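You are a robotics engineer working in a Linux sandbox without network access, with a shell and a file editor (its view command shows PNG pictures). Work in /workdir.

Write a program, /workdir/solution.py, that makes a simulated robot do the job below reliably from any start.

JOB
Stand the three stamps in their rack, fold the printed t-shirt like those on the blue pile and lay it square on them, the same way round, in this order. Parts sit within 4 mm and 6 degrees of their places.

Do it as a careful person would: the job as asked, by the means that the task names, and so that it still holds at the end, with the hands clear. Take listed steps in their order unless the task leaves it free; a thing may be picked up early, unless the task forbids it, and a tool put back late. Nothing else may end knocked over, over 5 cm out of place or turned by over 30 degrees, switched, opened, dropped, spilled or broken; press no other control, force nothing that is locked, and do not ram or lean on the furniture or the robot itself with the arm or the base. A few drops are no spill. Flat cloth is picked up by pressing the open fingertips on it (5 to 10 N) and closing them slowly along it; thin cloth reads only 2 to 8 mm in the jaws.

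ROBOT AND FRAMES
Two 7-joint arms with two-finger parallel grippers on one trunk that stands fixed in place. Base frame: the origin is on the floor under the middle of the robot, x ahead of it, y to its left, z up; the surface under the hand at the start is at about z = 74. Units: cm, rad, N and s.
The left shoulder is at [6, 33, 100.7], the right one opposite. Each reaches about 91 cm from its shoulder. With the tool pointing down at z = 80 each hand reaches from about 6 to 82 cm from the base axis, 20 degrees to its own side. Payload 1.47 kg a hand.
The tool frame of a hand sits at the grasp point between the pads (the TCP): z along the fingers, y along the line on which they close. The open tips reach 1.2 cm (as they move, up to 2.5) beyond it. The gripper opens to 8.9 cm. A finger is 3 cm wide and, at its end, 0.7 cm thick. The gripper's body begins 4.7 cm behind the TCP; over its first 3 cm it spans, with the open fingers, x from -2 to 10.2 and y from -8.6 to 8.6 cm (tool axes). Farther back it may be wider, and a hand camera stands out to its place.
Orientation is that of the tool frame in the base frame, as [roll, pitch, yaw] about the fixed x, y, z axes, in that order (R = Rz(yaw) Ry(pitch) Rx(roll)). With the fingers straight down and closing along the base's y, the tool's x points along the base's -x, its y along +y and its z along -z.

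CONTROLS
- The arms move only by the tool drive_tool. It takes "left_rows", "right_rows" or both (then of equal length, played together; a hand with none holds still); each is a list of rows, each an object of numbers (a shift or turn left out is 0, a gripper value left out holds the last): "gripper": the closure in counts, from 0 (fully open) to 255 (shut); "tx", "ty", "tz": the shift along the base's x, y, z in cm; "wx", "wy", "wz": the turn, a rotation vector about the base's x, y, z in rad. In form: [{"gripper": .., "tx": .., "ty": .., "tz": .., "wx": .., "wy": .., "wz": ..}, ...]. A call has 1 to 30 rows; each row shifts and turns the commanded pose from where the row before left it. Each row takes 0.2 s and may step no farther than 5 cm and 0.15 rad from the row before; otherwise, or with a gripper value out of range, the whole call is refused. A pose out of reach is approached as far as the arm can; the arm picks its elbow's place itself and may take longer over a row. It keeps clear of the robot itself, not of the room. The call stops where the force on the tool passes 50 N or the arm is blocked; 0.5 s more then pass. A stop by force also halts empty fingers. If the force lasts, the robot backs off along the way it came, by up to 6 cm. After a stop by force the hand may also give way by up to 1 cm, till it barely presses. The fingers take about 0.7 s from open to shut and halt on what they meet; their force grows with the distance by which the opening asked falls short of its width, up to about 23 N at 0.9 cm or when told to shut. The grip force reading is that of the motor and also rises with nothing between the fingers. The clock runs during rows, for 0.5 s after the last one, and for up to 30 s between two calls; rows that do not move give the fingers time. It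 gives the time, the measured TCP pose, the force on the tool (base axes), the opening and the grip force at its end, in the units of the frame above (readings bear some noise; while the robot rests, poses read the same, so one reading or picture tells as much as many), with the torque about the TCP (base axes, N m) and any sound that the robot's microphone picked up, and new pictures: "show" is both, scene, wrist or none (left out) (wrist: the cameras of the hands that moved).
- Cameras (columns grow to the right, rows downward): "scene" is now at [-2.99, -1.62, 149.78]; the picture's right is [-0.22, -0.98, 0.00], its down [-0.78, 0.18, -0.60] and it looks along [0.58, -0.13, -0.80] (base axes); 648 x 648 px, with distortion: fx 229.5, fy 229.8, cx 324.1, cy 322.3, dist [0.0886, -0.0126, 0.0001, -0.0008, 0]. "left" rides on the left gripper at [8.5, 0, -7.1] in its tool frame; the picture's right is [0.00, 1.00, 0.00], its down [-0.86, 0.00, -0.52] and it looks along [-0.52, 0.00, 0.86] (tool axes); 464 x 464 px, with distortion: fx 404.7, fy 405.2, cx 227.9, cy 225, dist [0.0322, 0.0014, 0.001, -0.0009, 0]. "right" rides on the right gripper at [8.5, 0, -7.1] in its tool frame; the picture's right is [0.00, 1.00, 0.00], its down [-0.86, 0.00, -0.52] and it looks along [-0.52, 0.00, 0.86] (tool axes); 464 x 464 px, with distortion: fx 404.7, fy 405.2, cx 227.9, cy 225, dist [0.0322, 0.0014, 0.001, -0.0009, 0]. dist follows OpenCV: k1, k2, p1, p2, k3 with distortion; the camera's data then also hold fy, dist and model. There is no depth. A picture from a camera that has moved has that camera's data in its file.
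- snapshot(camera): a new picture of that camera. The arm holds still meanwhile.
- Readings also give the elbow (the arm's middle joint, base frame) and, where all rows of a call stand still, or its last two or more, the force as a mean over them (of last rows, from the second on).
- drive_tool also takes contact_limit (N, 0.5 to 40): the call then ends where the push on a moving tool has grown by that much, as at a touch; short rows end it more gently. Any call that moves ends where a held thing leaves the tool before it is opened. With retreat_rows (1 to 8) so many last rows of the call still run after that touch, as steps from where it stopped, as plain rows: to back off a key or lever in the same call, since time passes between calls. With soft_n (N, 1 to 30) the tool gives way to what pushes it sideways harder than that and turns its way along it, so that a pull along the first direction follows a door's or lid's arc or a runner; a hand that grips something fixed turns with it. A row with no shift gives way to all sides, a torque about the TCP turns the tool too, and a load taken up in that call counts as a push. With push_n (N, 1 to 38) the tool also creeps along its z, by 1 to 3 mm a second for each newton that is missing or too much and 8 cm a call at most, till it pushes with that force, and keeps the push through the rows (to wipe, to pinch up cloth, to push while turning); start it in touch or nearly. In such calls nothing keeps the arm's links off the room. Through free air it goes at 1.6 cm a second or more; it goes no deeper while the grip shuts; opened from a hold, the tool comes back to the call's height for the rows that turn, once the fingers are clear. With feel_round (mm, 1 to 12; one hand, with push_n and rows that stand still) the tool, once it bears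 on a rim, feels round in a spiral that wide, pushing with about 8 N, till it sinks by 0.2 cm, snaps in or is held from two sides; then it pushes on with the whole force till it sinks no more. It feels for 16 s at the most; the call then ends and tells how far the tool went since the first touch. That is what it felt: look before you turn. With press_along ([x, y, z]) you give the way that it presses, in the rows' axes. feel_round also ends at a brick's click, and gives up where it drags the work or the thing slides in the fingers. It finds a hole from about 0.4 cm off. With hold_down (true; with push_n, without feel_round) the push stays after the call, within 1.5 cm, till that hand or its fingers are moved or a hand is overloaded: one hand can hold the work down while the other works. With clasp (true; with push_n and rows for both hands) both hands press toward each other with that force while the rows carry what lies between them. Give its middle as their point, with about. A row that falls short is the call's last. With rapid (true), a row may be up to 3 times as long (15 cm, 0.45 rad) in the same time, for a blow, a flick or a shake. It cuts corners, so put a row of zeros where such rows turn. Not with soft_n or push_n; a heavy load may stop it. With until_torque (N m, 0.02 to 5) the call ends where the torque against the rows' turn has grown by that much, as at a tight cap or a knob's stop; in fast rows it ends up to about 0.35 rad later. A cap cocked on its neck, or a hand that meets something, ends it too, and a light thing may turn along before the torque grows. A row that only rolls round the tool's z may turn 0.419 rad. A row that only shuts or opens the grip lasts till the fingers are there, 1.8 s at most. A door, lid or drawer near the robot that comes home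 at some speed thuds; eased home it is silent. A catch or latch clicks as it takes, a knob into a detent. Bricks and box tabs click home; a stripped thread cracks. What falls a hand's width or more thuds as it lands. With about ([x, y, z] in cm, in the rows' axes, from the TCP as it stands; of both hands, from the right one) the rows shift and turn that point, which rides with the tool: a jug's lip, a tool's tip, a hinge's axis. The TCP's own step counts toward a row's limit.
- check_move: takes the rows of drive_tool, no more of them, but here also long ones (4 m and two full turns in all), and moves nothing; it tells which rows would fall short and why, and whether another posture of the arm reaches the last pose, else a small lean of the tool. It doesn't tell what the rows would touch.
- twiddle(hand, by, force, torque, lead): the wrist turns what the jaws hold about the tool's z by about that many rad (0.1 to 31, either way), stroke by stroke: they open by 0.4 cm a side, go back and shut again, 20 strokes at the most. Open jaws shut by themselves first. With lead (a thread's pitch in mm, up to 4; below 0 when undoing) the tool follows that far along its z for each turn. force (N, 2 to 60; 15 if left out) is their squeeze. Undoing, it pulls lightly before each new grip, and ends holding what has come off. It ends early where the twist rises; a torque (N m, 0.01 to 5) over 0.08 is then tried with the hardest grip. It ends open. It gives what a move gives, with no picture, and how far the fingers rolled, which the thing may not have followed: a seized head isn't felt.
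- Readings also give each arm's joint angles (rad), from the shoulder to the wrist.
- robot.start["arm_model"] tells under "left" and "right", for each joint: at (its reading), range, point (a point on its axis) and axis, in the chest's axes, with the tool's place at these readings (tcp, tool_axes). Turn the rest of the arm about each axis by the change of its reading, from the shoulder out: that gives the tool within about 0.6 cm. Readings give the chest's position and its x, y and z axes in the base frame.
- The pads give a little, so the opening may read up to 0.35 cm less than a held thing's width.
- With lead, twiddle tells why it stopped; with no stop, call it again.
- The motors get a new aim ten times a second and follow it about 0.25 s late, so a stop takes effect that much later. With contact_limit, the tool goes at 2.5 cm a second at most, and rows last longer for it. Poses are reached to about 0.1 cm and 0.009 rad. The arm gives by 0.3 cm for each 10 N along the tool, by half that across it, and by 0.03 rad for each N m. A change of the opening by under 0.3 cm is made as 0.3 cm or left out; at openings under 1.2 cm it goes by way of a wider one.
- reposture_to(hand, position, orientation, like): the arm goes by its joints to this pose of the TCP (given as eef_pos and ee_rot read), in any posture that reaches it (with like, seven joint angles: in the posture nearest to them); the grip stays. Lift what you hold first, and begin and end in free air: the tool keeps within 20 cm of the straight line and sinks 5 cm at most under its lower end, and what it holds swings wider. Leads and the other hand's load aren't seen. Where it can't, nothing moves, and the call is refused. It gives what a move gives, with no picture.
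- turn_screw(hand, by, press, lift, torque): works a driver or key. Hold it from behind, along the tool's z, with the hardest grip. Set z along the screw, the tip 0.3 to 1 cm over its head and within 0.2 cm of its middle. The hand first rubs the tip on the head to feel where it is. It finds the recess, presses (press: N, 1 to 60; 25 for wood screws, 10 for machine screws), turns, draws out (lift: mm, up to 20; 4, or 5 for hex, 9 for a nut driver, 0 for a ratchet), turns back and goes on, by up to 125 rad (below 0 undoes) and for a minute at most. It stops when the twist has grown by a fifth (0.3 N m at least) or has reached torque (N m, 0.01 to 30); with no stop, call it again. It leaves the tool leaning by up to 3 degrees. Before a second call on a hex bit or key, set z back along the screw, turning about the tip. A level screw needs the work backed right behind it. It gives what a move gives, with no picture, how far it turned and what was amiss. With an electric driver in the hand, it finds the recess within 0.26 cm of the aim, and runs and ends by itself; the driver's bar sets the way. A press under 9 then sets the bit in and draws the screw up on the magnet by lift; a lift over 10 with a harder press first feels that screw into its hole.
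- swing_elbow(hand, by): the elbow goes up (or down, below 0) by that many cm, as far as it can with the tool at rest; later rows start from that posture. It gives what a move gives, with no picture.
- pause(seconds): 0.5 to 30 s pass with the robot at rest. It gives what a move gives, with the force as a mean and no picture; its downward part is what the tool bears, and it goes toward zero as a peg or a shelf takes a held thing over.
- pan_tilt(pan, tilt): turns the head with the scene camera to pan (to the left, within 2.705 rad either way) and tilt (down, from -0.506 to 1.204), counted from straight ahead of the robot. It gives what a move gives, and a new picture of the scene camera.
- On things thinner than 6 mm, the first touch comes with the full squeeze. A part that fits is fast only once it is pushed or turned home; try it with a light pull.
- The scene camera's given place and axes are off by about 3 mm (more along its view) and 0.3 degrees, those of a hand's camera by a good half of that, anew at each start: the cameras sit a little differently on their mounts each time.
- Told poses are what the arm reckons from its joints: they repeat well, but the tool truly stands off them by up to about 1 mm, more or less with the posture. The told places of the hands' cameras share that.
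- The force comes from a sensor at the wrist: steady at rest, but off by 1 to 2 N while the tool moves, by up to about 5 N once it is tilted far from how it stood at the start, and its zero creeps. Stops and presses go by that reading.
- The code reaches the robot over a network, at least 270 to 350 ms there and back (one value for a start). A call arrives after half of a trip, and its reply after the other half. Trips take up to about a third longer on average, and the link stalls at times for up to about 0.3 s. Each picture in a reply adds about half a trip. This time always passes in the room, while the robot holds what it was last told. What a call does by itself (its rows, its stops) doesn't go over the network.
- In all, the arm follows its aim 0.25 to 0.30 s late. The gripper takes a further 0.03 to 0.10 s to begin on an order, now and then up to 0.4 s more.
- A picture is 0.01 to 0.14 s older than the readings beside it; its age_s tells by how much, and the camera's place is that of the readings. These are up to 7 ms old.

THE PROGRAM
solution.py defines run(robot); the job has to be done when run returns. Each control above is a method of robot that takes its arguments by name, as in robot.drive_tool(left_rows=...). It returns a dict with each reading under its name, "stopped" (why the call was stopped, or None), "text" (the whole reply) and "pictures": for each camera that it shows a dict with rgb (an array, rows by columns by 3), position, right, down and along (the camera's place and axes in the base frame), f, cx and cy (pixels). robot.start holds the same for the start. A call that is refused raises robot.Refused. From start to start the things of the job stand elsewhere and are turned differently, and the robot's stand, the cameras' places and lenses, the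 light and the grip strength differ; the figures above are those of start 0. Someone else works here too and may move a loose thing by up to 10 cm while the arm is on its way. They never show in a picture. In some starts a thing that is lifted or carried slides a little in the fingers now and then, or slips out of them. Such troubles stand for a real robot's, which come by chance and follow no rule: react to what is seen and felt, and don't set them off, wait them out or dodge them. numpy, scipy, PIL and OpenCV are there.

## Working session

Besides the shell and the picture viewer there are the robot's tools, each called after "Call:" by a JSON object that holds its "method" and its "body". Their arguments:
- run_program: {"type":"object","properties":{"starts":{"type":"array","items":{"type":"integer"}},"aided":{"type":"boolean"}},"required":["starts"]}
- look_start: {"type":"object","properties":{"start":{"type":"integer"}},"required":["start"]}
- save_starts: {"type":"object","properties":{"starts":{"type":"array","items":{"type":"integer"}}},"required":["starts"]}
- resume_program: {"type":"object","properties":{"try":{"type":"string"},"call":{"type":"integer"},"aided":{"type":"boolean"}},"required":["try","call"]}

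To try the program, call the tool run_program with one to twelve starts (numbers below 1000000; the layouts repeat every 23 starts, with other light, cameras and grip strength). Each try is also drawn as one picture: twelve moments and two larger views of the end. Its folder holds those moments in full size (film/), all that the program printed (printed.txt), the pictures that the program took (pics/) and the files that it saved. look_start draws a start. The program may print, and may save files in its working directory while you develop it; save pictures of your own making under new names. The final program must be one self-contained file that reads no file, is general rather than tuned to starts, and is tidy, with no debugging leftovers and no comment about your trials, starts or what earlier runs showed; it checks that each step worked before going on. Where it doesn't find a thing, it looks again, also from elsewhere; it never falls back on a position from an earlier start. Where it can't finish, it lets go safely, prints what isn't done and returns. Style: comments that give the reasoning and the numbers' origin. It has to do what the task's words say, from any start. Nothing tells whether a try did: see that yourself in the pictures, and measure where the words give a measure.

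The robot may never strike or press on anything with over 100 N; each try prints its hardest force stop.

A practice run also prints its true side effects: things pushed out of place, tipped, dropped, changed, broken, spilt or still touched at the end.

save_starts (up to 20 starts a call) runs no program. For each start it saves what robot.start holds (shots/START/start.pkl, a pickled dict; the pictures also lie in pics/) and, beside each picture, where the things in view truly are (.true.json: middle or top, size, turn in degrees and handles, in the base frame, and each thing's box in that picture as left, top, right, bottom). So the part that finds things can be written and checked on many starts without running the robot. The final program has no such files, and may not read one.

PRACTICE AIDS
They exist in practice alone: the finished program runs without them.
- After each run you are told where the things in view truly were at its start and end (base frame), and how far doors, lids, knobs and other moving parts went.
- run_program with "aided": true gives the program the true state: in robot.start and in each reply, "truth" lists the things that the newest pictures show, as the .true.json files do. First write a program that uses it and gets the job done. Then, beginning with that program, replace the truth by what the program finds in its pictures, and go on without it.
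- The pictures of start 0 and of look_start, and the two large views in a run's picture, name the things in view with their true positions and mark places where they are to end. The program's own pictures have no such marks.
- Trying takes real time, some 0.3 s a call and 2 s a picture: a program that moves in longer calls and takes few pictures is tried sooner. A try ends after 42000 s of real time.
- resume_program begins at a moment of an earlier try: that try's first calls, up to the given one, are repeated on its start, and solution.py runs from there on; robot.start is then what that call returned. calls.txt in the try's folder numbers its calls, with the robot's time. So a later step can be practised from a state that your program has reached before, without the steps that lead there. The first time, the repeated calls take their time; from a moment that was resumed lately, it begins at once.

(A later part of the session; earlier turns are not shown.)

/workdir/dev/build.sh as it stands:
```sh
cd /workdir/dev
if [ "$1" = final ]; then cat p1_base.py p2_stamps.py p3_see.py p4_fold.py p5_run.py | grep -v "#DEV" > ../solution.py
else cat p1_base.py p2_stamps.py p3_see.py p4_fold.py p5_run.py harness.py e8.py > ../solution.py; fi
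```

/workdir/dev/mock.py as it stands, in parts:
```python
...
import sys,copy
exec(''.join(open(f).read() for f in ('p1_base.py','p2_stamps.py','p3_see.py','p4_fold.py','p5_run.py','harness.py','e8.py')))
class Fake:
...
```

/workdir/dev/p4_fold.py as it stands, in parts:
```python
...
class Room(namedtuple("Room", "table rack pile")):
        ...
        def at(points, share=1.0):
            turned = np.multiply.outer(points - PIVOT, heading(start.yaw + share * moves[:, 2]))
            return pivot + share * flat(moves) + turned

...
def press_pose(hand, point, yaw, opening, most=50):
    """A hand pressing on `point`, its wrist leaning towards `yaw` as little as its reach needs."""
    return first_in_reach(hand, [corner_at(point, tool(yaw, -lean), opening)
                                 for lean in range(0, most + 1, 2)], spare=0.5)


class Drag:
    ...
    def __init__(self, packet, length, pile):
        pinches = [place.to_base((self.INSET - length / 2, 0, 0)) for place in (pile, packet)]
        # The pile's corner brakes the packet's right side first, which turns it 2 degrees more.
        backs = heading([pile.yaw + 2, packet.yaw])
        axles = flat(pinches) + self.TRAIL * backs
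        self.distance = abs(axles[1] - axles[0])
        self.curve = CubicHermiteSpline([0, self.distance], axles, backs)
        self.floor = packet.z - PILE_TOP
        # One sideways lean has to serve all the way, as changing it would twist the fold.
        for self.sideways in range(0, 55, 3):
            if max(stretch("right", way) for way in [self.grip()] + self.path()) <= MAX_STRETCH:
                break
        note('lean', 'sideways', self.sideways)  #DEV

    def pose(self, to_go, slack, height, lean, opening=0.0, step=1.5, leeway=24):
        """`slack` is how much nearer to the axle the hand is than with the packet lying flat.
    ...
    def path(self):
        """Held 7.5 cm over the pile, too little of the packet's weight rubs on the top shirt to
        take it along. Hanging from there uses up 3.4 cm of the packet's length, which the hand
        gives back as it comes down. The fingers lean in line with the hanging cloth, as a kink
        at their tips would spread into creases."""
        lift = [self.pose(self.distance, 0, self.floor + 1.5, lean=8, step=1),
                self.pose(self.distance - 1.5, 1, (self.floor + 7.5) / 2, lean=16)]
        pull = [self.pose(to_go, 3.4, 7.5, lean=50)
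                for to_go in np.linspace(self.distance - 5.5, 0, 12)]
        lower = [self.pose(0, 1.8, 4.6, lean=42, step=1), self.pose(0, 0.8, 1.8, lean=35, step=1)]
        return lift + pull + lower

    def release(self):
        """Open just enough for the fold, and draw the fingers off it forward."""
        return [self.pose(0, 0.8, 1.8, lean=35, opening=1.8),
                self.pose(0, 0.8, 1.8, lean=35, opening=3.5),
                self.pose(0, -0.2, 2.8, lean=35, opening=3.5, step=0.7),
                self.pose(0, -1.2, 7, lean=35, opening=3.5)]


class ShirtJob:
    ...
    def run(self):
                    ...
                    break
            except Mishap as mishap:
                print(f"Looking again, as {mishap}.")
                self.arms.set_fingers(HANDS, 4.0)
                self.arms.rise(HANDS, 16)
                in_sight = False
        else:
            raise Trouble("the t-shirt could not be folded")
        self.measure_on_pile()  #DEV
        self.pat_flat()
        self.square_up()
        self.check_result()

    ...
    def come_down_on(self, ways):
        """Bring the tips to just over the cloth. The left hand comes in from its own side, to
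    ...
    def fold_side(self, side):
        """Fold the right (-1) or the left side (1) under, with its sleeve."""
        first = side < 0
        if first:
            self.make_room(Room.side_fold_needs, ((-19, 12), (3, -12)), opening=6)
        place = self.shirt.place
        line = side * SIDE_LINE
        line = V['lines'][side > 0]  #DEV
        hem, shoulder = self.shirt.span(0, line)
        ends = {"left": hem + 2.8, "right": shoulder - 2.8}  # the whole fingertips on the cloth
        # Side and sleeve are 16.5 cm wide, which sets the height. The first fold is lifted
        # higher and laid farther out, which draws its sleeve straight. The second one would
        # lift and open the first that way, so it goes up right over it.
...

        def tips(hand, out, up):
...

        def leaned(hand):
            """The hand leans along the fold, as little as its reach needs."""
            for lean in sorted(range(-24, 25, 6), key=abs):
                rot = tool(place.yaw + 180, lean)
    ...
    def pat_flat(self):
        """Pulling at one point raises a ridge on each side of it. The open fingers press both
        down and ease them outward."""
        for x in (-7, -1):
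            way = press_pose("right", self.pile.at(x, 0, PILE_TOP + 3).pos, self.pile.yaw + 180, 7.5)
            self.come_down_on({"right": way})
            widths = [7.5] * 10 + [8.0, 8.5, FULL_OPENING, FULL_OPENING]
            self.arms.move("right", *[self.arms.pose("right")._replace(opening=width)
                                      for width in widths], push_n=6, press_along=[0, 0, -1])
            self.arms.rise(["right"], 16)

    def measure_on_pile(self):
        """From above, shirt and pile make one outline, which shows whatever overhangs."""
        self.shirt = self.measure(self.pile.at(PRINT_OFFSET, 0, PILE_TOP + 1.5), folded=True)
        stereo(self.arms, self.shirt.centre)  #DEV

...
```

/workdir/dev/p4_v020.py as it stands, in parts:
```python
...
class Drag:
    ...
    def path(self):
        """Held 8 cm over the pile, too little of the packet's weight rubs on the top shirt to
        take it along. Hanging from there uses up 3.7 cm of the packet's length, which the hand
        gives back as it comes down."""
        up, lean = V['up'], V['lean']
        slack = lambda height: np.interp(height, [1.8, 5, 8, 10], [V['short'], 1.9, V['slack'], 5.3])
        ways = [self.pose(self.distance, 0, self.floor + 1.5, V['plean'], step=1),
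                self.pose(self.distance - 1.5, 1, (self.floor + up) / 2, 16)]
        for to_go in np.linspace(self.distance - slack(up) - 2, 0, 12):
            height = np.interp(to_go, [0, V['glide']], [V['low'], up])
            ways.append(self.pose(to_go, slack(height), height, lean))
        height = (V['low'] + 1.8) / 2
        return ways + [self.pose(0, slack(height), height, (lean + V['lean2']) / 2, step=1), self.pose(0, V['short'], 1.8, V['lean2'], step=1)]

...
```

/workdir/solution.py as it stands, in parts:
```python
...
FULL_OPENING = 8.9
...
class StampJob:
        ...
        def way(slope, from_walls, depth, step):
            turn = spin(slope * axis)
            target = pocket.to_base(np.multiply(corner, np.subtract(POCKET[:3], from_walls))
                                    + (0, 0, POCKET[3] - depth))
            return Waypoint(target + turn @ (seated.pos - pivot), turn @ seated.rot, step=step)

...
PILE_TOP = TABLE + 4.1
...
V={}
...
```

View /workdir/dev/final022.png

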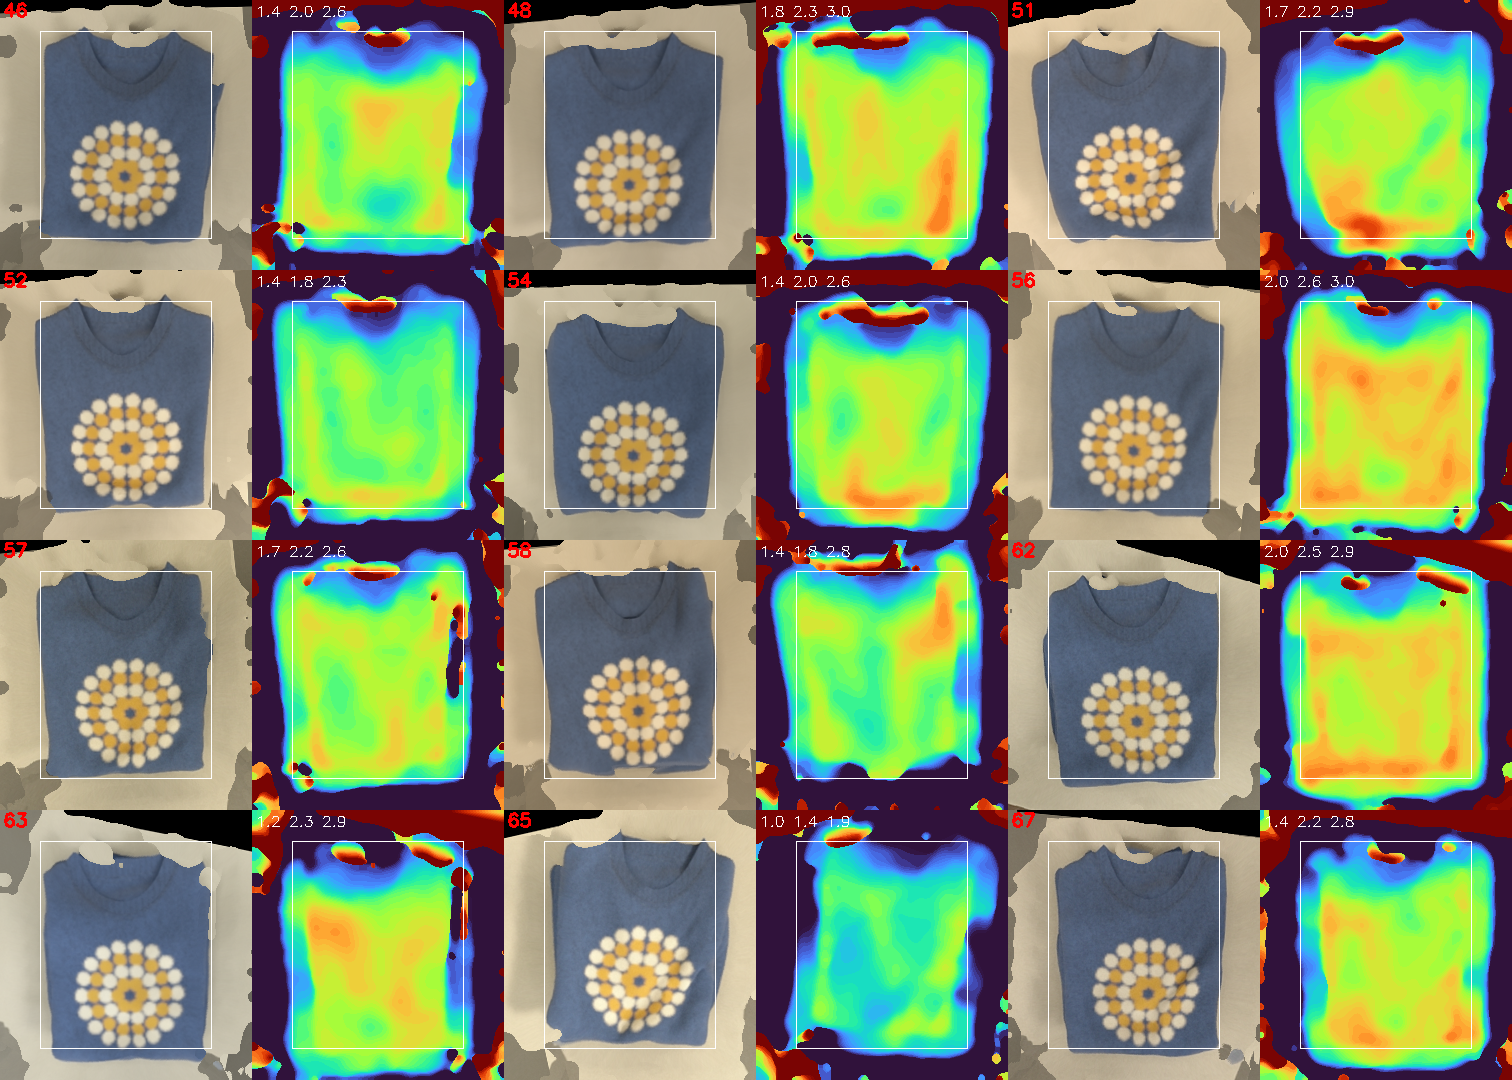

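```bash
cd /workdir/dev; cp p4_fold.py p4_v022.py; python - <<'E'
s=open('p4_fold.py').read()
def between(a,b,new):
    global s
    i=s.index(a); j=s.index(b,i) if b else len(s); s=s[:i]+new+s[j:]
def rep(a,b):
    global s
    assert s.count(a)==1,(a,s.count(a)); s=s.replace(a,b)
rep("        line = V['lines'][side > 0]  #DEV\n","")
rep("        self.measure_on_pile()  #DEV\n","")
rep("        # The pile's corner brakes the packet's right side first, which turns it 2 degrees more.\n",
    "        # Coming from the left, the packet's right side rubs on the pile first and turns it a\n        # little farther than the curve does, so that ends 2 degrees short.\n")
between("        # Side and sleeve are 16.5 cm wide","        inward, top, end",'''        # Side and sleeve are 16.5 cm wide, which sets the height, and they go up nearly over
        # the other fold's line, where the shirt stays on the table. The first fold is lifted
        # 3 cm higher and laid as much farther out, which draws its sleeve straight. The second
        # one would open the first that way.
''')
rep("Hanging from there uses up 3.4 cm","Hanging from there uses up 3.7 cm")
rep("self.pose(to_go, 3.4, 7.5","self.pose(to_go, 3.7, 7.5")
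rep("self.pose(0, 1.8, 4.6, lean=42, step=1), self.pose(0, 0.8, 1.8, lean=35, step=1)","self.pose(0, 2.1, 4.6, lean=42, step=1), self.pose(0, 1.1, 1.8, lean=35, step=1)")
s=s.replace("self.pose(0, 0.8, 1.8,","self.pose(0, 1.1, 1.8,").replace("self.pose(0, -0.2, 2.8","self.pose(0, 0, 2.8").replace("self.pose(0, -1.2, 7,","self.pose(0, -1, 7,")
rep('''            way = press_pose("right", self.pile.at(x, 0, PILE_TOP + 3).pos, self.pile.yaw + 180, 7.5)
            self.come_down_on({"right": way})
            widths = [7.5] * 10 + [8.0, 8.5, FULL_OPENING, FULL_OPENING]
''','''            ridges = self.pile.at(x, 0, PILE_TOP + 3)
            self.come_down_on({"right": press_pose("right", ridges.pos, ridges.yaw + 180, 7.5)})
''')
rep("        for x in (-7, -1):\n","        widths = [7.5] * 10 + [8.0, 8.5, FULL_OPENING, FULL_OPENING]  # the press takes 2 s\n        for x in (-7, -1):\n")
open('p4_fold.py','w').write(s)
E
timeout 500 python mock.py 11 2>&1 | tail -1 | cut -c1-150; sh build.sh final; cd ..; awk 'length>100{print FNR": "$0}' solution.py; sed -n '/^class ShirtJob/,/# Looking/p;/    def fold_side/,$p' solution.py
```

```text
The t-shirt lies on the pile, with its edges up to 0.9 cm and its size 0.4 cm beyond the pile's, and its print 0.0 cm off theirs.
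class ShirtJob:
    """Folds the t-shirt and lays it on the pile.

    It lies print up and has to end so, with its sides and its lower half underneath. So each
    fold is pinched up by both hands and lifted until the part beyond it hangs free. Carried
    outward and down again, the shirt then settles on that part.
    """

    def __init__(self, arms, table, rack):
        self.arms, self.table, self.rack = arms, table, rack
        self.shirt = self.pile = self.clutter = None

    def run(self):
        """Each round takes the step that the shirt's measured shape calls for, so a step that
        came to nothing is done again."""
        in_sight = False
        for _ in range(11):  # five steps, and as many to spare
            try:
                if not in_sight:
                    self.find_both()
                    in_sight = True
                low, high = self.shirt.box
                if low[1] < -16 or high[1] > 16:  # halfway between a fold and a sleeve's end
                    self.fold_side(-1 if low[1] < -16 else 1)
                elif low[0] < HEM + 4:
                    self.tuck_hem()
                elif not self.shirt.is_packet:
                    self.fold_in_half()
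                else:
                    self.lay_on_pile()
                    break
            except Mishap as mishap:
                print(f"Looking again, as {mishap}.")
                self.arms.set_fingers(HANDS, 4.0)
                self.arms.rise(HANDS, 16)
                in_sight = False
        else:
            raise Trouble("the t-shirt could not be folded")
        self.pat_flat()
        self.square_up()
        self.check_result()

    # Looking
    def fold_side(self, side):
        """Fold the right (-1) or the left side (1) under, with its sleeve."""
        first = side < 0
        if first:
            self.make_room(Room.side_fold_needs, ((-19, 12), (3, -12)), opening=6)
        place = self.shirt.place
        line = side * SIDE_LINE
        hem, shoulder = self.shirt.span(0, line)
        ends = {"left": hem + 2.8, "right": shoulder - 2.8}  # the whole fingertips on the cloth
        # Side and sleeve are 16.5 cm wide, which sets the height, and they go up nearly over
        # the other fold's line, where the shirt stays on the table. The first fold is lifted
        # 3 cm higher and laid as much farther out, which draws its sleeve straight. The second
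        # one would open the first that way.
        inward, top, end = (-15, 19, 3) if first else (-15, 16, 0.5)

        def tips(hand, out, up):
            return place.at(ends[hand], line + side * out, CLOTH + up).pos

        def leaned(hand):
            """The hand leans along the fold, as little as its reach needs."""
            for lean in sorted(range(-24, 25, 6), key=abs):
                rot = tool(place.yaw + 180, lean)
                if all(stretch(hand, tips_at(tips(hand, *corner), rot)) < MAX_STRETCH
                       for corner in ((0, 0), (inward, top), (end + 1.5, 0))):
                    return rot
            raise Mishap("a side fold is out of reach")

        rots = {hand: leaned(hand) for hand in HANDS}

        def ways(out, up, step=2.4, opening=0.0):
            return {hand: tips_at(tips(hand, out, up), rots[hand], opening, step) for hand in HANDS}

        lift = [ways(-0.5, 2, 1), ways(-3, 7), ways(-8, top - 3), ways(inward + 1, top),
                ways(inward, top)]
        lay = [ways(inward + 2, top - 1), ways(end - 10, 10), ways(end - 6.5, 4.3),
               ways(end - 3, 2.3, 1.5), ways(end, 1.2, 1.2)]
        release = [ways(end, 1.2, 1, 2.2), ways(end + 1.5, 2, 1, 2.2), ways(end + 1.5, 5, 2.4, 2.2)]
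        self.make_fold(ways(0, 0, opening=PINCH), lift + lay, release)
        self.shirt = self.measure(place.at(0, side * (end + 1), TABLE + 1.0))

    def fold_across(self, line, corners):
        """Pinch the strip up at `line` along its x, with a hand 2.2 cm in from each side where
        it holds the side's flap too, and carry it through corners (x, height, lean)."""
        edges = self.shirt.span(1, line, 2)
        ridge = self.shirt.place.at(line, np.mean(edges), TABLE + 0.7)
        half = np.ptp(edges) / 2 - 2.2

        def ways(x, up, lean, step=2.2, opening=0.0, apart=0.0):
            # Both hands lean alike, and more than asked where their reach needs it.
            for more in range(0, 45, 3):
                both = {hand: ridge_pose(ridge.to_base((x, side * (half + apart), up)), ridge.yaw,
                                         side, lean + more, 0, opening, step)
                        for hand, side in zip(HANDS, (1, -1))}
                if all(stretch(hand, way) < MAX_STRETCH for hand, way in both.items()):
                    return both
            raise Mishap("a fold across is out of reach")

        end, low, lean = corners[-1]
        path = [ways(0, 2, 0, 1), *(ways(*corner) for corner in corners[:-1]),
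                ways(end, low, lean, 1.2)]
        release = [ways(end, low + 0.3, lean, 1, 2.8), ways(end - 1.5, 2.8, lean, 1, 2.8),
                   ways(end - 3, 6.5, lean, 2.2, 2.8), ways(end - 3, 15, 0, 4.5, 2.8, apart=6)]
        self.make_fold(ways(0, 0, 0, opening=PINCH), path, release)

    def tuck_hem(self):
        """The lower half is too long to hang free without the sleeves rising and falling open.
        So its last 9 cm are turned under first, with the hands leaning to swing them back."""
        self.make_room(partial(Room.half_fold_needs, draw=TUCK_DRAW), ((-24, 4), (3, 0)), 8)
        self.fold_across(self.shirt.box[0][0] + 9,
                         [(3.2, 6, 20), (8, 10, 40), (4, 7.5, 40), (0.5, 3.5, 40), (-2, 1.7, 40)])
        self.shirt = self.measure(self.shirt.place.at(-TUCK_DRAW, 0, TABLE + 1.0))

    def fold_in_half(self):
        """The fold goes in an arch over the tucked hem, and so unrolls the rest after it. The
        arch is as high as the 13 cm of cloth between the two, which keeps that taut."""
        self.make_room(partial(Room.half_fold_needs, overhang=4), ((-17, 4), (3, 0)), 8)
        low, high = self.shirt.box
        line = high[0] - COLLAR + HALF_LINE
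        tuck = low[0] - line
        end = tuck - 11.5
        self.fold_across(line, [(-2, 7.4, 0), (tuck / 2, 11.7, 0), (tuck + 3, 13.5, 0),
                                (end + 7, 10.5, 10), (end + 3, 4.5, 20), (end, 1.7, 20)])
        self.shirt = self.measure(self.shirt.place.at(end + 1, 0, TABLE + 2.0), folded=True)

    # Onto the pile

    def lay_on_pile(self):
        """Only the right hand reaches the pile, and hanging from one hand the packet would
        crumple. So it is slid round behind the pile and dragged up from there, fold first:
        that is the one edge at which a pinch holds both of its halves."""
        self.measure_pile(self.pile.at(PRINT_OFFSET, 0, PILE_TOP))
        goal = self.behind_pile()
        for _ in range(3):
            packet = self.shirt.centre
            if abs(flat(packet) - flat(goal)) < 3.5 and abs(wrap(packet.yaw - goal.yaw)) < 15:
                break
            self.slide_packet(goal)
        self.drag_onto_pile()

    def behind_pile(self):
        """The packet's place before the drag: pointing at the pile's collar, its fold 4.5 cm
        clear for a finger, and as little round to the left as reach and clutter allow."""
        collar = FOLDED[0] - 1.5
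        for turn in range(20, 90, 5):
            way = heading(turn)
            clear = ((complex(*FOLDED) - collar) / way).real + 4.5
            middle = collar + (clear + FOLDED[0]) * way
            place = self.pile.at(middle.real, middle.imag, TABLE + 1.4, turn)
            # Leaning by over 36 degrees, only the corners of the tips would meet the cloth.
            pinch = ridge_pose(place.to_base((Drag.INSET - FOLDED[0], 0, -0.7)), place.yaw, -1,
                               lean=8, sideways=36)
            press = self.press_on(place, place, most=36)
            if (max(stretch("right", pinch) + 1, stretch("right", press)) < MAX_STRETCH
                    and gap_to_box(self.clutter, place, *FOLDED).min(initial=np.inf) > 3):
                return place
        raise Mishap("there is no room behind the pile")

    @staticmethod
    def press_on(place, goal, most=50):
        """The pose that slides the packet at `place` towards `goal`. The hand presses 2 to 5 cm
        off its middle, on the side that will be nearest at the goal, and leans from there."""
        inward = goal.to_own(SHOULDER["right"]) * (1, 1, 0)
        spot = inward * np.clip(1 - 76 / np.linalg.norm(inward), 0.03, 0.06)
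        return press_pose("right", place.to_base(spot), place.yaw + bearing(inward),
                          FULL_OPENING, most)

    def slide_packet(self, goal):
        """By way of a stop 27 cm to the pile's left, where the packet can turn clear of it."""
        start = self.shirt.centre
        start = start._replace(z=goal.z, yaw=goal.yaw + wrap(start.yaw - goal.yaw))
        back, left, _ = self.pile.to_own(goal.pos)
        left = max(left, min(27, self.pile.to_own(start.pos)[1]))
        stop = self.pile.at(back, left, goal.z, goal.yaw - self.pile.yaw)
        route = np.r_[np.linspace(start, stop, 7), np.linspace(stop, goal, 5)[1:]]
        path = [self.press_on(Place(*place), goal) for place in route]
        self.slide({"right": path})
        self.shirt = self.measure(goal.at(PRINT_OFFSET, 0, TABLE + 2.0), folded=True)

    def drag_onto_pile(self):
        arms, packet = self.arms, self.shirt.centre._replace(z=TABLE + 1.2)
        for attempt in range(3):
            drag = Drag(packet, self.shirt.size[0], self.pile)
            self.come_down_on({"right": drag.grip()})
            if attempt == 0:
                self.check_unmoved()
            if (self.pinch(["right"]) and arms.move("right", *drag.path())
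                    and self.holds_cloth(["right"])):
                arms.move("right", *drag.release())
                return
            packet = self.find_slipped()
        raise Trouble("the folded t-shirt keeps slipping from the fingers")

    def find_slipped(self):
        """A packet that has slipped lies behind the hand and in line with it. It may overlap the
        pile, blue on blue, so only its print tells just where."""
        self.arms.set_fingers(["right"], 3.5)
        pose = self.arms.pose("right")
        tips = Place(*(pose.pos + tip_length(0) * pose.rot[:, 2]), bearing(-pose.rot[:, 1]))
        on_pile = gap_to_box(flat(tips), self.pile, *FOLDED) < 0
        guess = tips.at(5, 0, (PILE_TOP if on_pile else TABLE) + 2.0)
        plan = self.look_at(guess, folded=True)
        near = np.linalg.norm(plan.points - guess.pos, axis=-1) < PRINT_RADIUS + 3
        middle = find_print(plan, hull_of(plan.cloth()) & near)
        if middle is None:
            raise Mishap("the folded t-shirt slipped from the fingers")
        return Place(*middle, guess.yaw).at(-PRINT_OFFSET, 0, guess.z - 0.8)

    def pat_flat(self):
        """Pulling at one point raises a ridge on each side of it. The open fingers press both
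        down and ease them outward."""
        widths = [7.5] * 10 + [8.0, 8.5, FULL_OPENING, FULL_OPENING]  # the press takes 2 s
        for x in (-7, -1):
            ridges = self.pile.at(x, 0, PILE_TOP + 3)
            self.come_down_on({"right": press_pose("right", ridges.pos, ridges.yaw + 180, 7.5)})
            self.arms.move("right", *[self.arms.pose("right")._replace(opening=width)
                                      for width in widths], push_n=6, press_along=[0, 0, -1])
            self.arms.rise(["right"], 16)

    def measure_on_pile(self):
        """From above, shirt and pile make one outline, which shows whatever overhangs."""
        self.shirt = self.measure(self.pile.at(PRINT_OFFSET, 0, PILE_TOP + 1.5), folded=True)

    @property
    def outline(self):
        """The shirt's outline in the pile's axes."""
        return self.pile.to_own(self.shirt.place.to_base(self.shirt.rim))[:, :2]

    def square_up(self):
        """Where a shoulder overhangs by nearly as much as it may, a light press swings the shirt
        back about its fold. Only the upper half follows, so more than about a centimetre would
        bare the lower one."""
        self.measure_on_pile()
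        shoulders = self.outline[self.outline[:, 0] > 3, 1]
        off_middle = (shoulders.min() + shoulders.max()) / 2
        if np.abs(shoulders).max() > FOLDED[1] + 2 and abs(off_middle) > 0.6:
            hinges = [self.pile.at(-9, 0, PILE_TOP + 1.8, -np.sign(off_middle) * turn)
                      for turn in range(9)]
            self.slide({"right": [press_pose("right", hinge.to_base((13, 0, 0)), hinge.yaw + 180, 6)
                                  for hinge in hinges]}, press=2)
            self.measure_on_pile()

    def check_result(self):
        """The print shows where the shirt's top lies, and that it is the right way round."""
        overhang = (np.abs(self.outline) - FOLDED).max()
        oversize = (np.ptp(self.outline, axis=0) - 2 * np.array(FOLDED)).max()
        offset = abs(flat(self.pile.to_own(self.shirt.place.pos)) - PRINT_OFFSET)
        report = (f"its edges up to {overhang:.1f} cm and its size {oversize:.1f} cm beyond "
                  f"the pile's, and its print {offset:.1f} cm off theirs")
        if max(overhang, oversize, offset) > 2.5:
            raise Trouble(f"the t-shirt ended with {report}")
        print(f"The t-shirt lies on the pile, with {report}.")


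# ----------------------------------------------------------------------------- the job

def survey_table(arms):
    """Turn the head so that it has the whole table in view, and find the table's edges."""
    for hand in HANDS:
        arms.park(hand)
    for pan, tilt in ((-0.15, 0.93), (-0.35, 1.05), (0.05, 0.8)):
        arms.reading = arms.robot.pan_tilt(pan=pan, tilt=tilt)
        table = find_table(arms.picture("scene"))
        if table is not None:
            return table
    raise Trouble("the table was not found")


def run(robot):
    arms = Arms(robot)
    to_do = ["standing the stamps in their rack", "laying the folded t-shirt neatly on the pile"]
    try:
        table = survey_table(arms)
        stamps = StampJob(arms, table)
        stamps.run()
        print("The three stamps stand in their rack.")
        del to_do[0]
        ShirtJob(arms, table, stamps.rack).run()
    except (Trouble, robot.Refused) as trouble:
        print(f"Not done: {' and '.join(to_do)}, because {trouble}.")
    finally:
        try:
            arms.withdraw()
        except (Trouble, robot.Refused) as trouble:
            print(f"The hands are not parked, because {trouble}.")
```

```bash
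cd /workdir && wc -l solution.py && grep -c "#DEV" solution.py; ls; ls dev | head -80
```

```text
1683 solution.py
0
__pycache__
dev
pics
runs
shots
solution.py
start0
a.png
b.png
build.sh
c.png
drag019.png
e1.py
e2.py
e3.py
e4.py
e5.py
e5_v019.py
e5_v020.py
e6.py
e7.py
e8.py
ev.py
final016.png
final017.png
final018.png
final020.png
final021.png
final022.png
g1.py
harness.py
land.py
layouts.pkl
lib0.py
m1.py
m2.py
mock.py
mockall.sh
neck.py
own.py
p1_base.py
p2_stamps.py
p3_see.py
p3_v016.py
p4_fold.py
p4_old.py
p4_v012.py
p4_v015.py
p4_v016.py
p4_v017.py
p4_v018.py
p4_v019.py
p4_v020.py
p4_v021.py
p4_v022.py
p5_run.py
pile.py
sh2.py
sh3.py
sheet.py
side.py
sleeves.py
st.py
t1.py
t10.py
t11.py
t12.py
t13.py
t14.py
t15.py
t2.py
t3.py
t4.py
t5.py
t6.py
t7.py
t8.py
t9.py
track.py
trim019.png
util.py
```

```bash
cd /workdir && sed -n 1,520p solution.py
```

```text
"""Stand three stamps in their rack, then fold the t-shirt and lay it on its pile.

Lengths are in cm, angles in degrees and forces in N, all in the robot's base frame.
"""
from collections import namedtuple
from functools import cached_property, partial
from itertools import product

import cv2
import numpy as np
from scipy import ndimage
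from scipy.interpolate import CubicHermiteSpline
from scipy.spatial.transform import Rotation

# ------------------------------------------------------------------------------ robot

HANDS = ("left", "right")
TABLE = 74.0
TABLE_WIDTH = 140.0
SHOULDER = {"left": np.array([6, 33, 100.7]), "right": np.array([6, -33, 100.7])}
MIRROR = {"left": -1, "right": 1}  # the arms' joints count in mirrored senses
FULL_OPENING = 8.9
CAMERA_ON_TOOL = np.array([8.5, 0, -7.1])
CAMERA_SLANT = 31.0  # between a hand camera's view and the fingers

# From the arm model: the wrist's middle lies 24.7 cm behind the TCP and 7.6 cm off the
# tool's axis, and upper arm and forearm add up to 64.9 cm, of which 2 are kept in hand.
WRIST_BEHIND, WRIST_ASIDE, MAX_STRETCH = 24.7, 7.6, 62.9

# High and to the side, where a hand hides nothing on the table from the head camera.
PARKED = {"left": ((36, 36, 116), 90), "right": ((36, -48, 116), -90)}


class Trouble(Exception):
    """A step failed and could not be put right."""


class Mishap(Trouble):
    """A step was broken off, but may work after a fresh look."""


# One corner of a hand's path. The hand gets there in rows of at most `step` cm, while its
# fingers go to `opening` (None: they stay).
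Waypoint = namedtuple("Waypoint", "pos rot opening step", defaults=(None, 4.5))


def spin(vector):
    """The rotation matrix of a rotation vector."""
    return Rotation.from_rotvec(vector, degrees=True).as_matrix()


def wrap(angle, period=360):
    """The angle of least size that equals `angle` up to whole periods."""
    return (angle + period / 2) % period - period / 2


def bearing(vector):
    return np.degrees(np.arctan2(vector[1], vector[0]))


def flat(points):
    """Points as complex numbers x + iy, which makes turning many of them a product."""
    points = np.asarray(points, float)
    return points[..., 0] + 1j * points[..., 1]


def heading(yaw):
    return np.exp(1j * np.radians(yaw))


def tool(yaw, lean=0.0):
    """Fingers down, the camera looking towards `yaw`; `lean` swings the tips that way."""
    return spin([0, 0, yaw]) @ spin([0, -lean, 0]) @ np.diag([-1.0, 1.0, -1.0])


def tip_length(opening):
    """How far the tips reach beyond the TCP (the fingers swing on links as they shut)."""
    return np.interp(opening, [0, 4.4, 7.0, FULL_OPENING], [2.4, 2.35, 1.75, 1.2])


def tips_at(point, rot, opening=0.0, step=4.5):
    """The waypoint that brings the middle between the fingertips to `point`."""
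    return Waypoint(np.asarray(point) - tip_length(opening) * rot[:, 2], rot, opening, step)


def raised(way, height, step=4.5):
    return way._replace(pos=way.pos + np.array([0, 0, height]), step=step)


def stretch(hand, way):
    """The least distance from shoulder to wrist that a pose needs."""
    arm = way.pos - WRIST_BEHIND * way.rot[:, 2] - SHOULDER[hand]
    along = arm @ way.rot[:, 2]
    return np.hypot(along, np.linalg.norm(arm - along * way.rot[:, 2]) - WRIST_ASIDE)


def drawn_in(hand, way):
    """A waypoint in free air, moved level towards the shoulder until it is in easy reach."""
    inward = (SHOULDER[hand] - way.pos) * (1, 1, 0)
    excess = max(0.0, stretch(hand, way) - MAX_STRETCH + 1)
    return way._replace(pos=way.pos + 1.2 * excess * inward / np.linalg.norm(inward))


def wrist_roll(hand, way):
    """The last joint's angle with the elbow up. It ends at 175 either way, which is where
    the hand camera faces the shoulder."""
    yaw = bearing(way.rot[:, 1]) - 90
    return wrap(MIRROR[hand] * (bearing(way.pos - SHOULDER[hand]) - yaw) - 180)


class Place(namedtuple("Place", "x y z yaw")):
    """Where a thing stands: the origin of its own axes and its turn about the vertical."""

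    @property
    def pos(self):
        return np.array(self[:3], float)

    def to_base(self, points):
        return np.asarray(points, float) @ spin([0, 0, self.yaw]).T + self.pos

    def to_own(self, points):
        return (np.asarray(points, float) - self.pos) @ spin([0, 0, self.yaw])

    def shifted(self, by):
        return Place(*(self.pos + by), self.yaw)

    def at(self, x, y, z, turn=0.0):
        """The place at its own x and y, on the level z."""
        return Place(*self.to_base((x, y, 0))[:2], z, self.yaw + turn)


class Arms:
    """Moves the hands through waypoints and keeps the latest readings."""

    def __init__(self, robot):
        self.robot = robot
        self.reading = robot.start
        self.table_colour = {name: Picture(data).table_colour()
                             for name, data in robot.start["pictures"].items()}

    def pose(self, hand):
        rot = Rotation.from_euler("xyz", self.reading[hand + "_ee_rot"]).as_matrix()
        return Waypoint(np.array(self.reading[hand + "_eef_pos"]), rot)

    def opening(self, hand):
        return self.reading[hand + "_gripper_width"]

    def picture(self, camera):
        """The picture that came with the last move if it is unused, else a new one."""
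        data = self.reading.get("pictures", {}).pop(camera, None)
        if data is None:
            data = self.robot.snapshot(camera=camera)["pictures"][camera]
        picture = Picture(data, self.table_colour[camera])
        if camera in HANDS:
            picture.hide_fingers(self.pose(camera), self.opening(camera))
        return picture

    def rows(self, paths, split=True):
        """Rows that take each hand from where it is through its path, all in step."""
        rows = {hand + "_rows": [] for hand in paths}
        at = {hand: self.pose(hand) for hand in paths}
        for ways in zip(*paths.values()):
            legs, count = {}, 1
            for hand, way in zip(paths, ways):
                shift = way.pos - at[hand].pos
                turn = Rotation.from_matrix(way.rot @ at[hand].rot.T).as_rotvec()
                legs[hand], at[hand] = np.r_[shift, turn], way
                if split:  # a row may turn by 0.15 rad at most
                    need = max(np.linalg.norm(shift) / way.step, np.linalg.norm(turn) / 0.14)
                    count = max(count, int(np.ceil(need)))
            for hand, way in zip(paths, ways):
                row = dict(zip(("tx", "ty", "tz", "wx", "wy", "wz"),
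                               (legs[hand] / count).tolist()))
                if way.opening is not None:
                    row["gripper"] = int(round(255 * (1 - way.opening / FULL_OPENING)))
                rows[hand + "_rows"] += [row] * count
        return rows

    def can_follow(self, paths):
        reply = self.robot.check_move(**self.rows(paths, split=False))
        return "would fall short" not in reply["text"]

    def follow(self, paths, show=None, **options):
        """Drive along {hand: [waypoints]}. False if something stopped the move."""
        rows = self.rows(paths)
        count = len(next(iter(rows.values())))
        for first in range(0, count, 30):
            if show and first + 30 >= count:
                options["show"] = show
            part = {name: some[first:first + 30] for name, some in rows.items()}
            self.reading = self.robot.drive_tool(**part, **options)
            if self.reading["stopped"]:
                return False
        return True

    def move(self, hand, *ways, **options):
        return self.follow({hand: ways}, **options)

    def is_at(self, hand, way, within=0.6):
        now = self.pose(hand)
        turn = Rotation.from_matrix(way.rot @ now.rot.T).magnitude()
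        return np.linalg.norm(way.pos - now.pos) < within and turn < 0.05

    def set_fingers(self, hands, opening, **options):
        self.follow({hand: [self.pose(hand)._replace(opening=opening)] * 2 for hand in hands},
                    **options)

    def open_wide(self, hand):
        """Wide open, the fingers hide least from the hand's camera."""
        if self.opening(hand) < FULL_OPENING - 0.5:
            self.set_fingers([hand], FULL_OPENING)

    def swing(self, hand, way):
        """Go through free air by the joints, to the posture with the elbow up. That keeps
        the elbows off the wall and off each other, and the joints away from their ends.
        False if the pose is not reached."""
        like = [np.radians(MIRROR[hand] * bearing(way.pos - SHOULDER[hand])),
                0.3, 0.0, 1.7, 0.0, 1.2, np.radians(wrist_roll(hand, way))]
        try:
            self.reading = self.robot.reposture_to(
                hand=hand, position=[float(value) for value in way.pos],
                orientation=Rotation.from_matrix(way.rot).as_euler("xyz").tolist(),
                like=[float(angle) for angle in like])
        except self.robot.Refused:
            if not self.can_follow({hand: [way]}):
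                return False
            self.move(hand, way)
        if way.opening is not None and abs(way.opening - self.opening(hand)) > 0.3:
            self.set_fingers([hand], way.opening)
        return self.is_at(hand, way)

    def rise(self, hands, height):
        """Lift the hands to `height` over the table, where they are lower."""
        lacks = {hand: TABLE + height - self.pose(hand).pos[2] for hand in hands}
        paths = {hand: [raised(self.pose(hand), min(lack, 5)),
                        drawn_in(hand, raised(self.pose(hand), lack))]
                 for hand, lack in lacks.items() if lack > 1}
        if paths:
            self.follow(paths)

    def travel(self, hand, way):
        """A swing may sag by 5 cm, so it starts from a height where that hits nothing."""
        self.rise([hand], 16)
        if not self.swing(hand, way):
            raise Trouble(f"the {hand} hand cannot get to {np.round(way.pos)}")

    def park(self, hand):
        pos, yaw = PARKED[hand]
        way = Waypoint(np.array(pos, float), tool(yaw))
        if not self.is_at(hand, way):
            self.travel(hand, way)

    def withdraw(self):
        """Lower whatever is still held until it touches, let go of it, and park the hands."""
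        holding = [hand for hand in HANDS
                   if self.reading[hand + "_gripper_force"] > 5 and self.opening(hand) > 0.15]
        if holding:
            down = max(self.pose(hand).pos[2] for hand in holding) - TABLE
            self.follow({hand: [raised(self.pose(hand), -down, step=0.5)] for hand in holding},
                        contact_limit=4)
            self.set_fingers(holding, min(max(map(self.opening, holding)) + 2, FULL_OPENING))
        for hand in HANDS:
            self.park(hand)

    def look_down(self, hand, point, distance, yaw):
        """A hand picture of `point` from `distance` away: from straight above if the arm
        gets there, else from as little aslant towards the shoulder as it needs."""
        outward = bearing(point - SHOULDER[hand])
        for slant in range(0, 50, 5):
            tilt = spin(spin([0, 0, outward]) @ [0, -slant, 0])
            rot = tilt @ tool(yaw, -CAMERA_SLANT)
            way = Waypoint(point + distance * tilt[:, 2] - rot @ CAMERA_ON_TOOL, rot)
            if stretch(hand, way) < MAX_STRETCH - 1:
                break
        self.travel(hand, way)
        return self.picture(hand)


# ---------------------------------------------------------------------------- pictures

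def box_corners(half_x, half_y, low, high):
    return np.array(list(product((-half_x, half_x), (-half_y, half_y), (low, high))), float)


def fill_hull(image, pixels, value=1):
    """Paint the convex hull of some points, to a sixteenth of a pixel."""
    hull = cv2.convexHull(np.round(np.clip(pixels, -5000, 5000) * 16).astype(np.int32))
    cv2.fillConvexPoly(image, hull, value, shift=4)


def sample(image, pixels):
    """The image's values at (column, row) positions; 0 outside it."""
    return ndimage.map_coordinates(image, [pixels[..., 1], pixels[..., 0]], order=1)


class Picture:
    """A camera picture with its geometry.

    Colours are log ratios, taken against the bare table's in the same camera, so that
    neither shade nor colour cast matters. Against the table, wood is redder (red over green)
    by 0.2 to 0.3 and the cloth bluer (blue over red) by 0.75; the limits lie halfway.
    """

    def __init__(self, data, table_colour=(0.0, 0.0)):
        self.origin = np.array(data["position"], float)
        self.axes = np.array([data["right"], data["down"], data["along"]], float)
        self.focal = np.array([data["f"], data.get("fy", data["f"])])
        self.centre = np.array([data["cx"], data["cy"]])
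        self.distortion = data.get("dist", np.zeros(5))
        rgb = np.asarray(data["rgb"], np.float32)
        self.light = np.log(rgb.mean(axis=2) + 4)
        red, green, blue = cv2.split(np.log(cv2.GaussianBlur(rgb, (0, 0), 0.8) + 4))
        self.redness = red - green - table_colour[0]
        self.blueness = blue - red - table_colour[1]
        self.clear = np.ones(self.light.shape, np.float32)  # 0 where a finger is in the way

    def project(self, points):
        local = (np.asarray(points, float) - self.origin) @ self.axes.T
        depth = np.maximum(local[..., 2], 0.1)
        # The lens model bends back far outside the picture, so stop short of that.
        x, y = (np.clip(local[..., axis] / depth, -1.6, 1.6) for axis in (0, 1))
        k1, k2, p1, p2, k3 = self.distortion
        r2 = x * x + y * y
        gain = 1 + r2 * (k1 + r2 * (k2 + r2 * k3))
        bent = np.stack([x * gain + 2 * p1 * x * y + p2 * (r2 + 2 * x * x),
                         y * gain + 2 * p2 * x * y + p1 * (r2 + 2 * y * y)], axis=-1)
        return bent * self.focal + self.centre

    def onto_level(self, points, z):
        """Where the lines of sight through `points` meet the level z."""
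        rays = np.asarray(points, float) - self.origin
        return self.origin + rays * (z - self.origin[2]) / rays[..., 2:]

    def hide_fingers(self, pose, opening):
        """Mask each finger: 3 cm wide, 0.7 cm thick at its tip, thicker towards its links."""
        tip, inner = tip_length(opening), opening / 2 - 0.1
        sections = ((tip + 0.1, 1.4, 1.0), (tip - 1.2, 1.7, 1.6), (tip - 6.5, 2.0, 4.5))
        for side in (-1, 1):
            corners = [(x, side * y, z) for z, half, thick in sections
                       for x in (-half, half) for y in (inner, inner + thick)]
            fill_hull(self.clear, self.project(corners @ pose.rot.T + pose.pos), 0)

    @cached_property
    def slopes(self):
        """Slopes (across, down) of lightness and redness. The broad slopes are taken off,
        because shadows have soft edges and things sharp ones."""
        return [[ndimage.gaussian_filter(image, 1.1, order=order)
                 - ndimage.gaussian_filter(image, 4.0, order=order) for order in ((0, 1), (1, 0))]
                for image in (self.light, 2 * self.redness)]

    def edge_strength(self, pixels, along):
        """From 0 to 1, for edges in the directions `along`. It levels off at steps of more
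        than about a fifth, so that no single strong edge rules a fit."""
        power = sum((sample(across, pixels) * along[:, 1] - sample(down, pixels) * along[:, 0]) ** 2
                    for across, down in self.slopes)
        return power ** 0.75 / (power ** 0.75 + 0.045 ** 1.5)

    def table_colour(self):
        """Most of what is bright within the arms' reach is bare table."""
        plan = Plan(self, (65, -10, TABLE), 40, 1)
        light = plan.of(self.light)
        bright = plan.seen & (light > np.percentile(light[plan.seen], 90) - 0.3)
        return [np.median(plan.of(colour)[bright]) for colour in (self.redness, self.blueness)]


class Plan:
    """A picture redrawn as seen from above: a square of the level through `middle`, reaching
    `radius` to each side, with `scale` cells per cm. Columns run along x, rows along y."""

    def __init__(self, picture, middle, radius, scale):
        self.picture, self.scale = picture, scale
        self.corner = np.asarray(middle, float) - (radius, radius, 0)
        cells = np.arange(int(2 * radius * scale) + 1)
        self.points = self.to_base(np.stack(np.meshgrid(cells, cells), axis=-1))
        self.pixels = picture.project(self.points)
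        self.seen = self.of(picture.clear) > 0.99

    def of(self, image):
        return sample(image, self.pixels)

    def to_base(self, cells):
        flat = np.asarray(cells, float) / self.scale
        return self.corner + np.concatenate([flat, np.zeros_like(flat[..., :1])], axis=-1)

    def to_cells(self, points):
        """The cells behind `points`, as the camera sees them."""
        level = self.picture.onto_level(points, self.corner[2])
        return (level - self.corner)[..., :2] * self.scale

    def bare(self):
        """The table's own colour."""
        red, blue = (ndimage.median_filter(self.of(colour), 3)
                     for colour in (self.picture.redness, self.picture.blueness))
        return self.seen & (np.abs(red) < 0.05) & (np.abs(blue + 0.02) < 0.09)

    def wood(self):
        return self.seen & (self.of(self.picture.redness) > 0.12)

    def cloth(self):
        """The lit white arms are as blue as the cloth's blurred edge, but never fully blue."""
        blue = self.seen * self.of(self.picture.blueness)
        return (blue > 0.36) & ndimage.binary_dilation(blue > 0.55, iterations=self.scale + 1)

    def silhouette(self, place, shape):
        """The cells hidden by a thing. Its shape is a list of convex parts, given by corners."""
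        image = np.zeros(self.seen.shape, np.uint8)
        for corners in shape:
            fill_hull(image, self.to_cells(place.to_base(corners)))
        return image > 0

    def grown(self, mask, by):
        """The mask widened by `by` cm all round."""
        return ndimage.distance_transform_edt(~mask) <= by * self.scale


class Table(namedtuple("Table", "front right left")):
    """The table's edges: x of the front one, y of the two sides."""

    def holds(self, points):
        x, y = points[..., 0], points[..., 1]
        return (x > self.front) & (y > self.right) & (y < self.left)


def find_table(picture):
    plan = Plan(picture, (60, -15, TABLE), 100, 2)
    labels, _ = ndimage.label(ndimage.binary_opening(plan.bare(), iterations=2))
    ahead = labels[np.linalg.norm(plan.points[..., :2] - (60, -15), axis=-1) < 45]
    if not ahead.any():
        return None
    x, y, _ = plan.points[labels == np.bincount(ahead[ahead > 0]).argmax()].T
    # The top's front face has the same colour; seen from the head it adds about 1.3 cm.
    front = np.percentile(x[np.abs(y + 15) < 40], 0.3) + 1.3
    # The walls have much the table's colour. Only the front right corner shows against the
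    # floor, so the left edge goes by the table's width.
    right = y[(x > front) & (x < front + 8)].min()
    return Table(front, right, right + TABLE_WIDTH)


# ----------------------------------------------------------------------- seeing stamps

# Sizes as close hand pictures show them, as boxes (half x, half y, bottom, top) in each
# thing's own axes, whose origin is the middle of its underside.
STAMP_BLOCK = (2.3, 2.0, 0.0, 1.6)
STAMP_HANDLE = (1.0, 1.4, 1.6, 4.6)
STAMP_SHAPE = [box_corners(*STAMP_BLOCK), box_corners(*STAMP_HANDLE)]
# Its edges (half x, half y, height, corner): the block's are rounded by about 1.5 mm and the
# handle's by 4 mm, so they show a little inside the boxes.
STAMP_RINGS = ((2.25, 1.95, 0.03, 0.25), (2.26, 1.96, 1.55, 0.25), (0.92, 1.32, 4.45, 0.45))
RACK = (3.3, 9.6, 0.0, 2.0)
RACK_SHAPE = [box_corners(*RACK)]
POCKET = (2.4, 2.1, 0.0, 1.0)  # so a stamp has 1 mm of play on each side
POCKET_FLOORS = ((0, -6.2, 1.0), (0, 0, 1.0), (0, 6.2, 1.0))
RIM = TABLE + RACK[3]


def pockets_of(rack):
    return [Place(*floor, rack.yaw) for floor in rack.to_base(POCKET_FLOORS)]


def fallen_shape(turn, tilt):
    """A stamp that has fallen over, with its handle pointing along the place's x."""
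    block, handle = ((corners - (0, 0, STAMP_BLOCK[3])) @ spin([0, 0, turn]) @ spin([0, -tilt, 0])
                     for corners in STAMP_SHAPE)
    return [corners - (0, 0, block[:, 2].min()) for corners in (block, handle)]


def match_outline(plan, evidence, shape, near, within, turns=180):
    """Search turns and places up to `within` from `near` for where a wooden thing's outline
    fits best. `evidence` is 1 on wood, -1 off it and 0 where that is not known. Gives the
    place and the share of the thing's area that agrees, less any wood just around it."""
    best = (None, -1.0)
    allowed = np.linalg.norm(plan.points[..., :2] - near[:2], axis=-1) <= within
    centre = np.round((near - plan.corner)[:2] * plan.scale).astype(int)
    for yaw in range(0, turns, 5):
        inside = plan.silhouette(Place(*plan.to_base(centre)[:2], near[2], yaw), shape)
        around = plan.grown(inside, 1.0)
        left, top, width, height = cv2.boundingRect(around.astype(np.uint8))
        window = np.s_[top:top + height, left:left + width]
        anchor = (int(centre[0] - left), int(centre[1] - top))
        agrees, spills = (cv2.filter2D(image, -1, mask[window].astype(np.float32), anchor=anchor,
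                                       borderType=cv2.BORDER_CONSTANT)
                          for image, mask in ((evidence, inside),
                                              (np.maximum(evidence, 0), around & ~inside)))
        score = np.where(allowed, (agrees - spills) / inside.sum(), -1)
        cell = np.unravel_index(score.argmax(), score.shape)
        if score[cell] > best[1]:
            best = (Place(*plan.points[cell][:2], near[2], yaw), score[cell])
    return best


def evidence_of(mask, plan, table):
    """The floor is wooden too, so nothing is known where it is the background."""
    known = plan.seen & table.holds(plan.picture.onto_level(plan.points, TABLE))
    return (known * (2.0 * mask - 1)).astype(np.float32)


def wood_or_rubber(plan):
    """A fallen stamp may show its face: blue like the cloth, but small and next to wood."""
    wood, blue = plan.wood(), plan.seen & (plan.of(plan.picture.blueness) > 0.2)
    shirt = plan.grown(~plan.grown(plan.seen & ~blue, 2.5) & blue, 4)
    rubber = blue & ~shirt & plan.grown(wood, 4)
    return wood | ~plan.grown(~plan.grown(wood | rubber, 0.6), 0.6) & plan.grown(rubber, 1.5)


def ring(half_x, half_y, z, trim):
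    """Edge marks every 1.5 mm along a level rectangle's sides, leaving out `trim` at each
    corner. A mark is two points close together, which give its place and direction."""
    marks = []
    for side in (-1, 1):
        marks += [[(side * half_x, y, z), (side * half_x, y + 0.05, z)]
                  for y in np.arange(trim - half_y, half_y - trim, 0.15)]
        marks += [[(x, side * half_y, z), (x + 0.05, side * half_y, z)]
                  for x in np.arange(trim - half_x, half_x - trim, 0.15)]
    return np.array(marks)


def hidden_by(picture, points, place, box, margin):
    """Which points have the box, grown by `margin`, between them and the camera."""
    eye = place.to_own(picture.origin)
    rays = place.to_own(points) - eye
```

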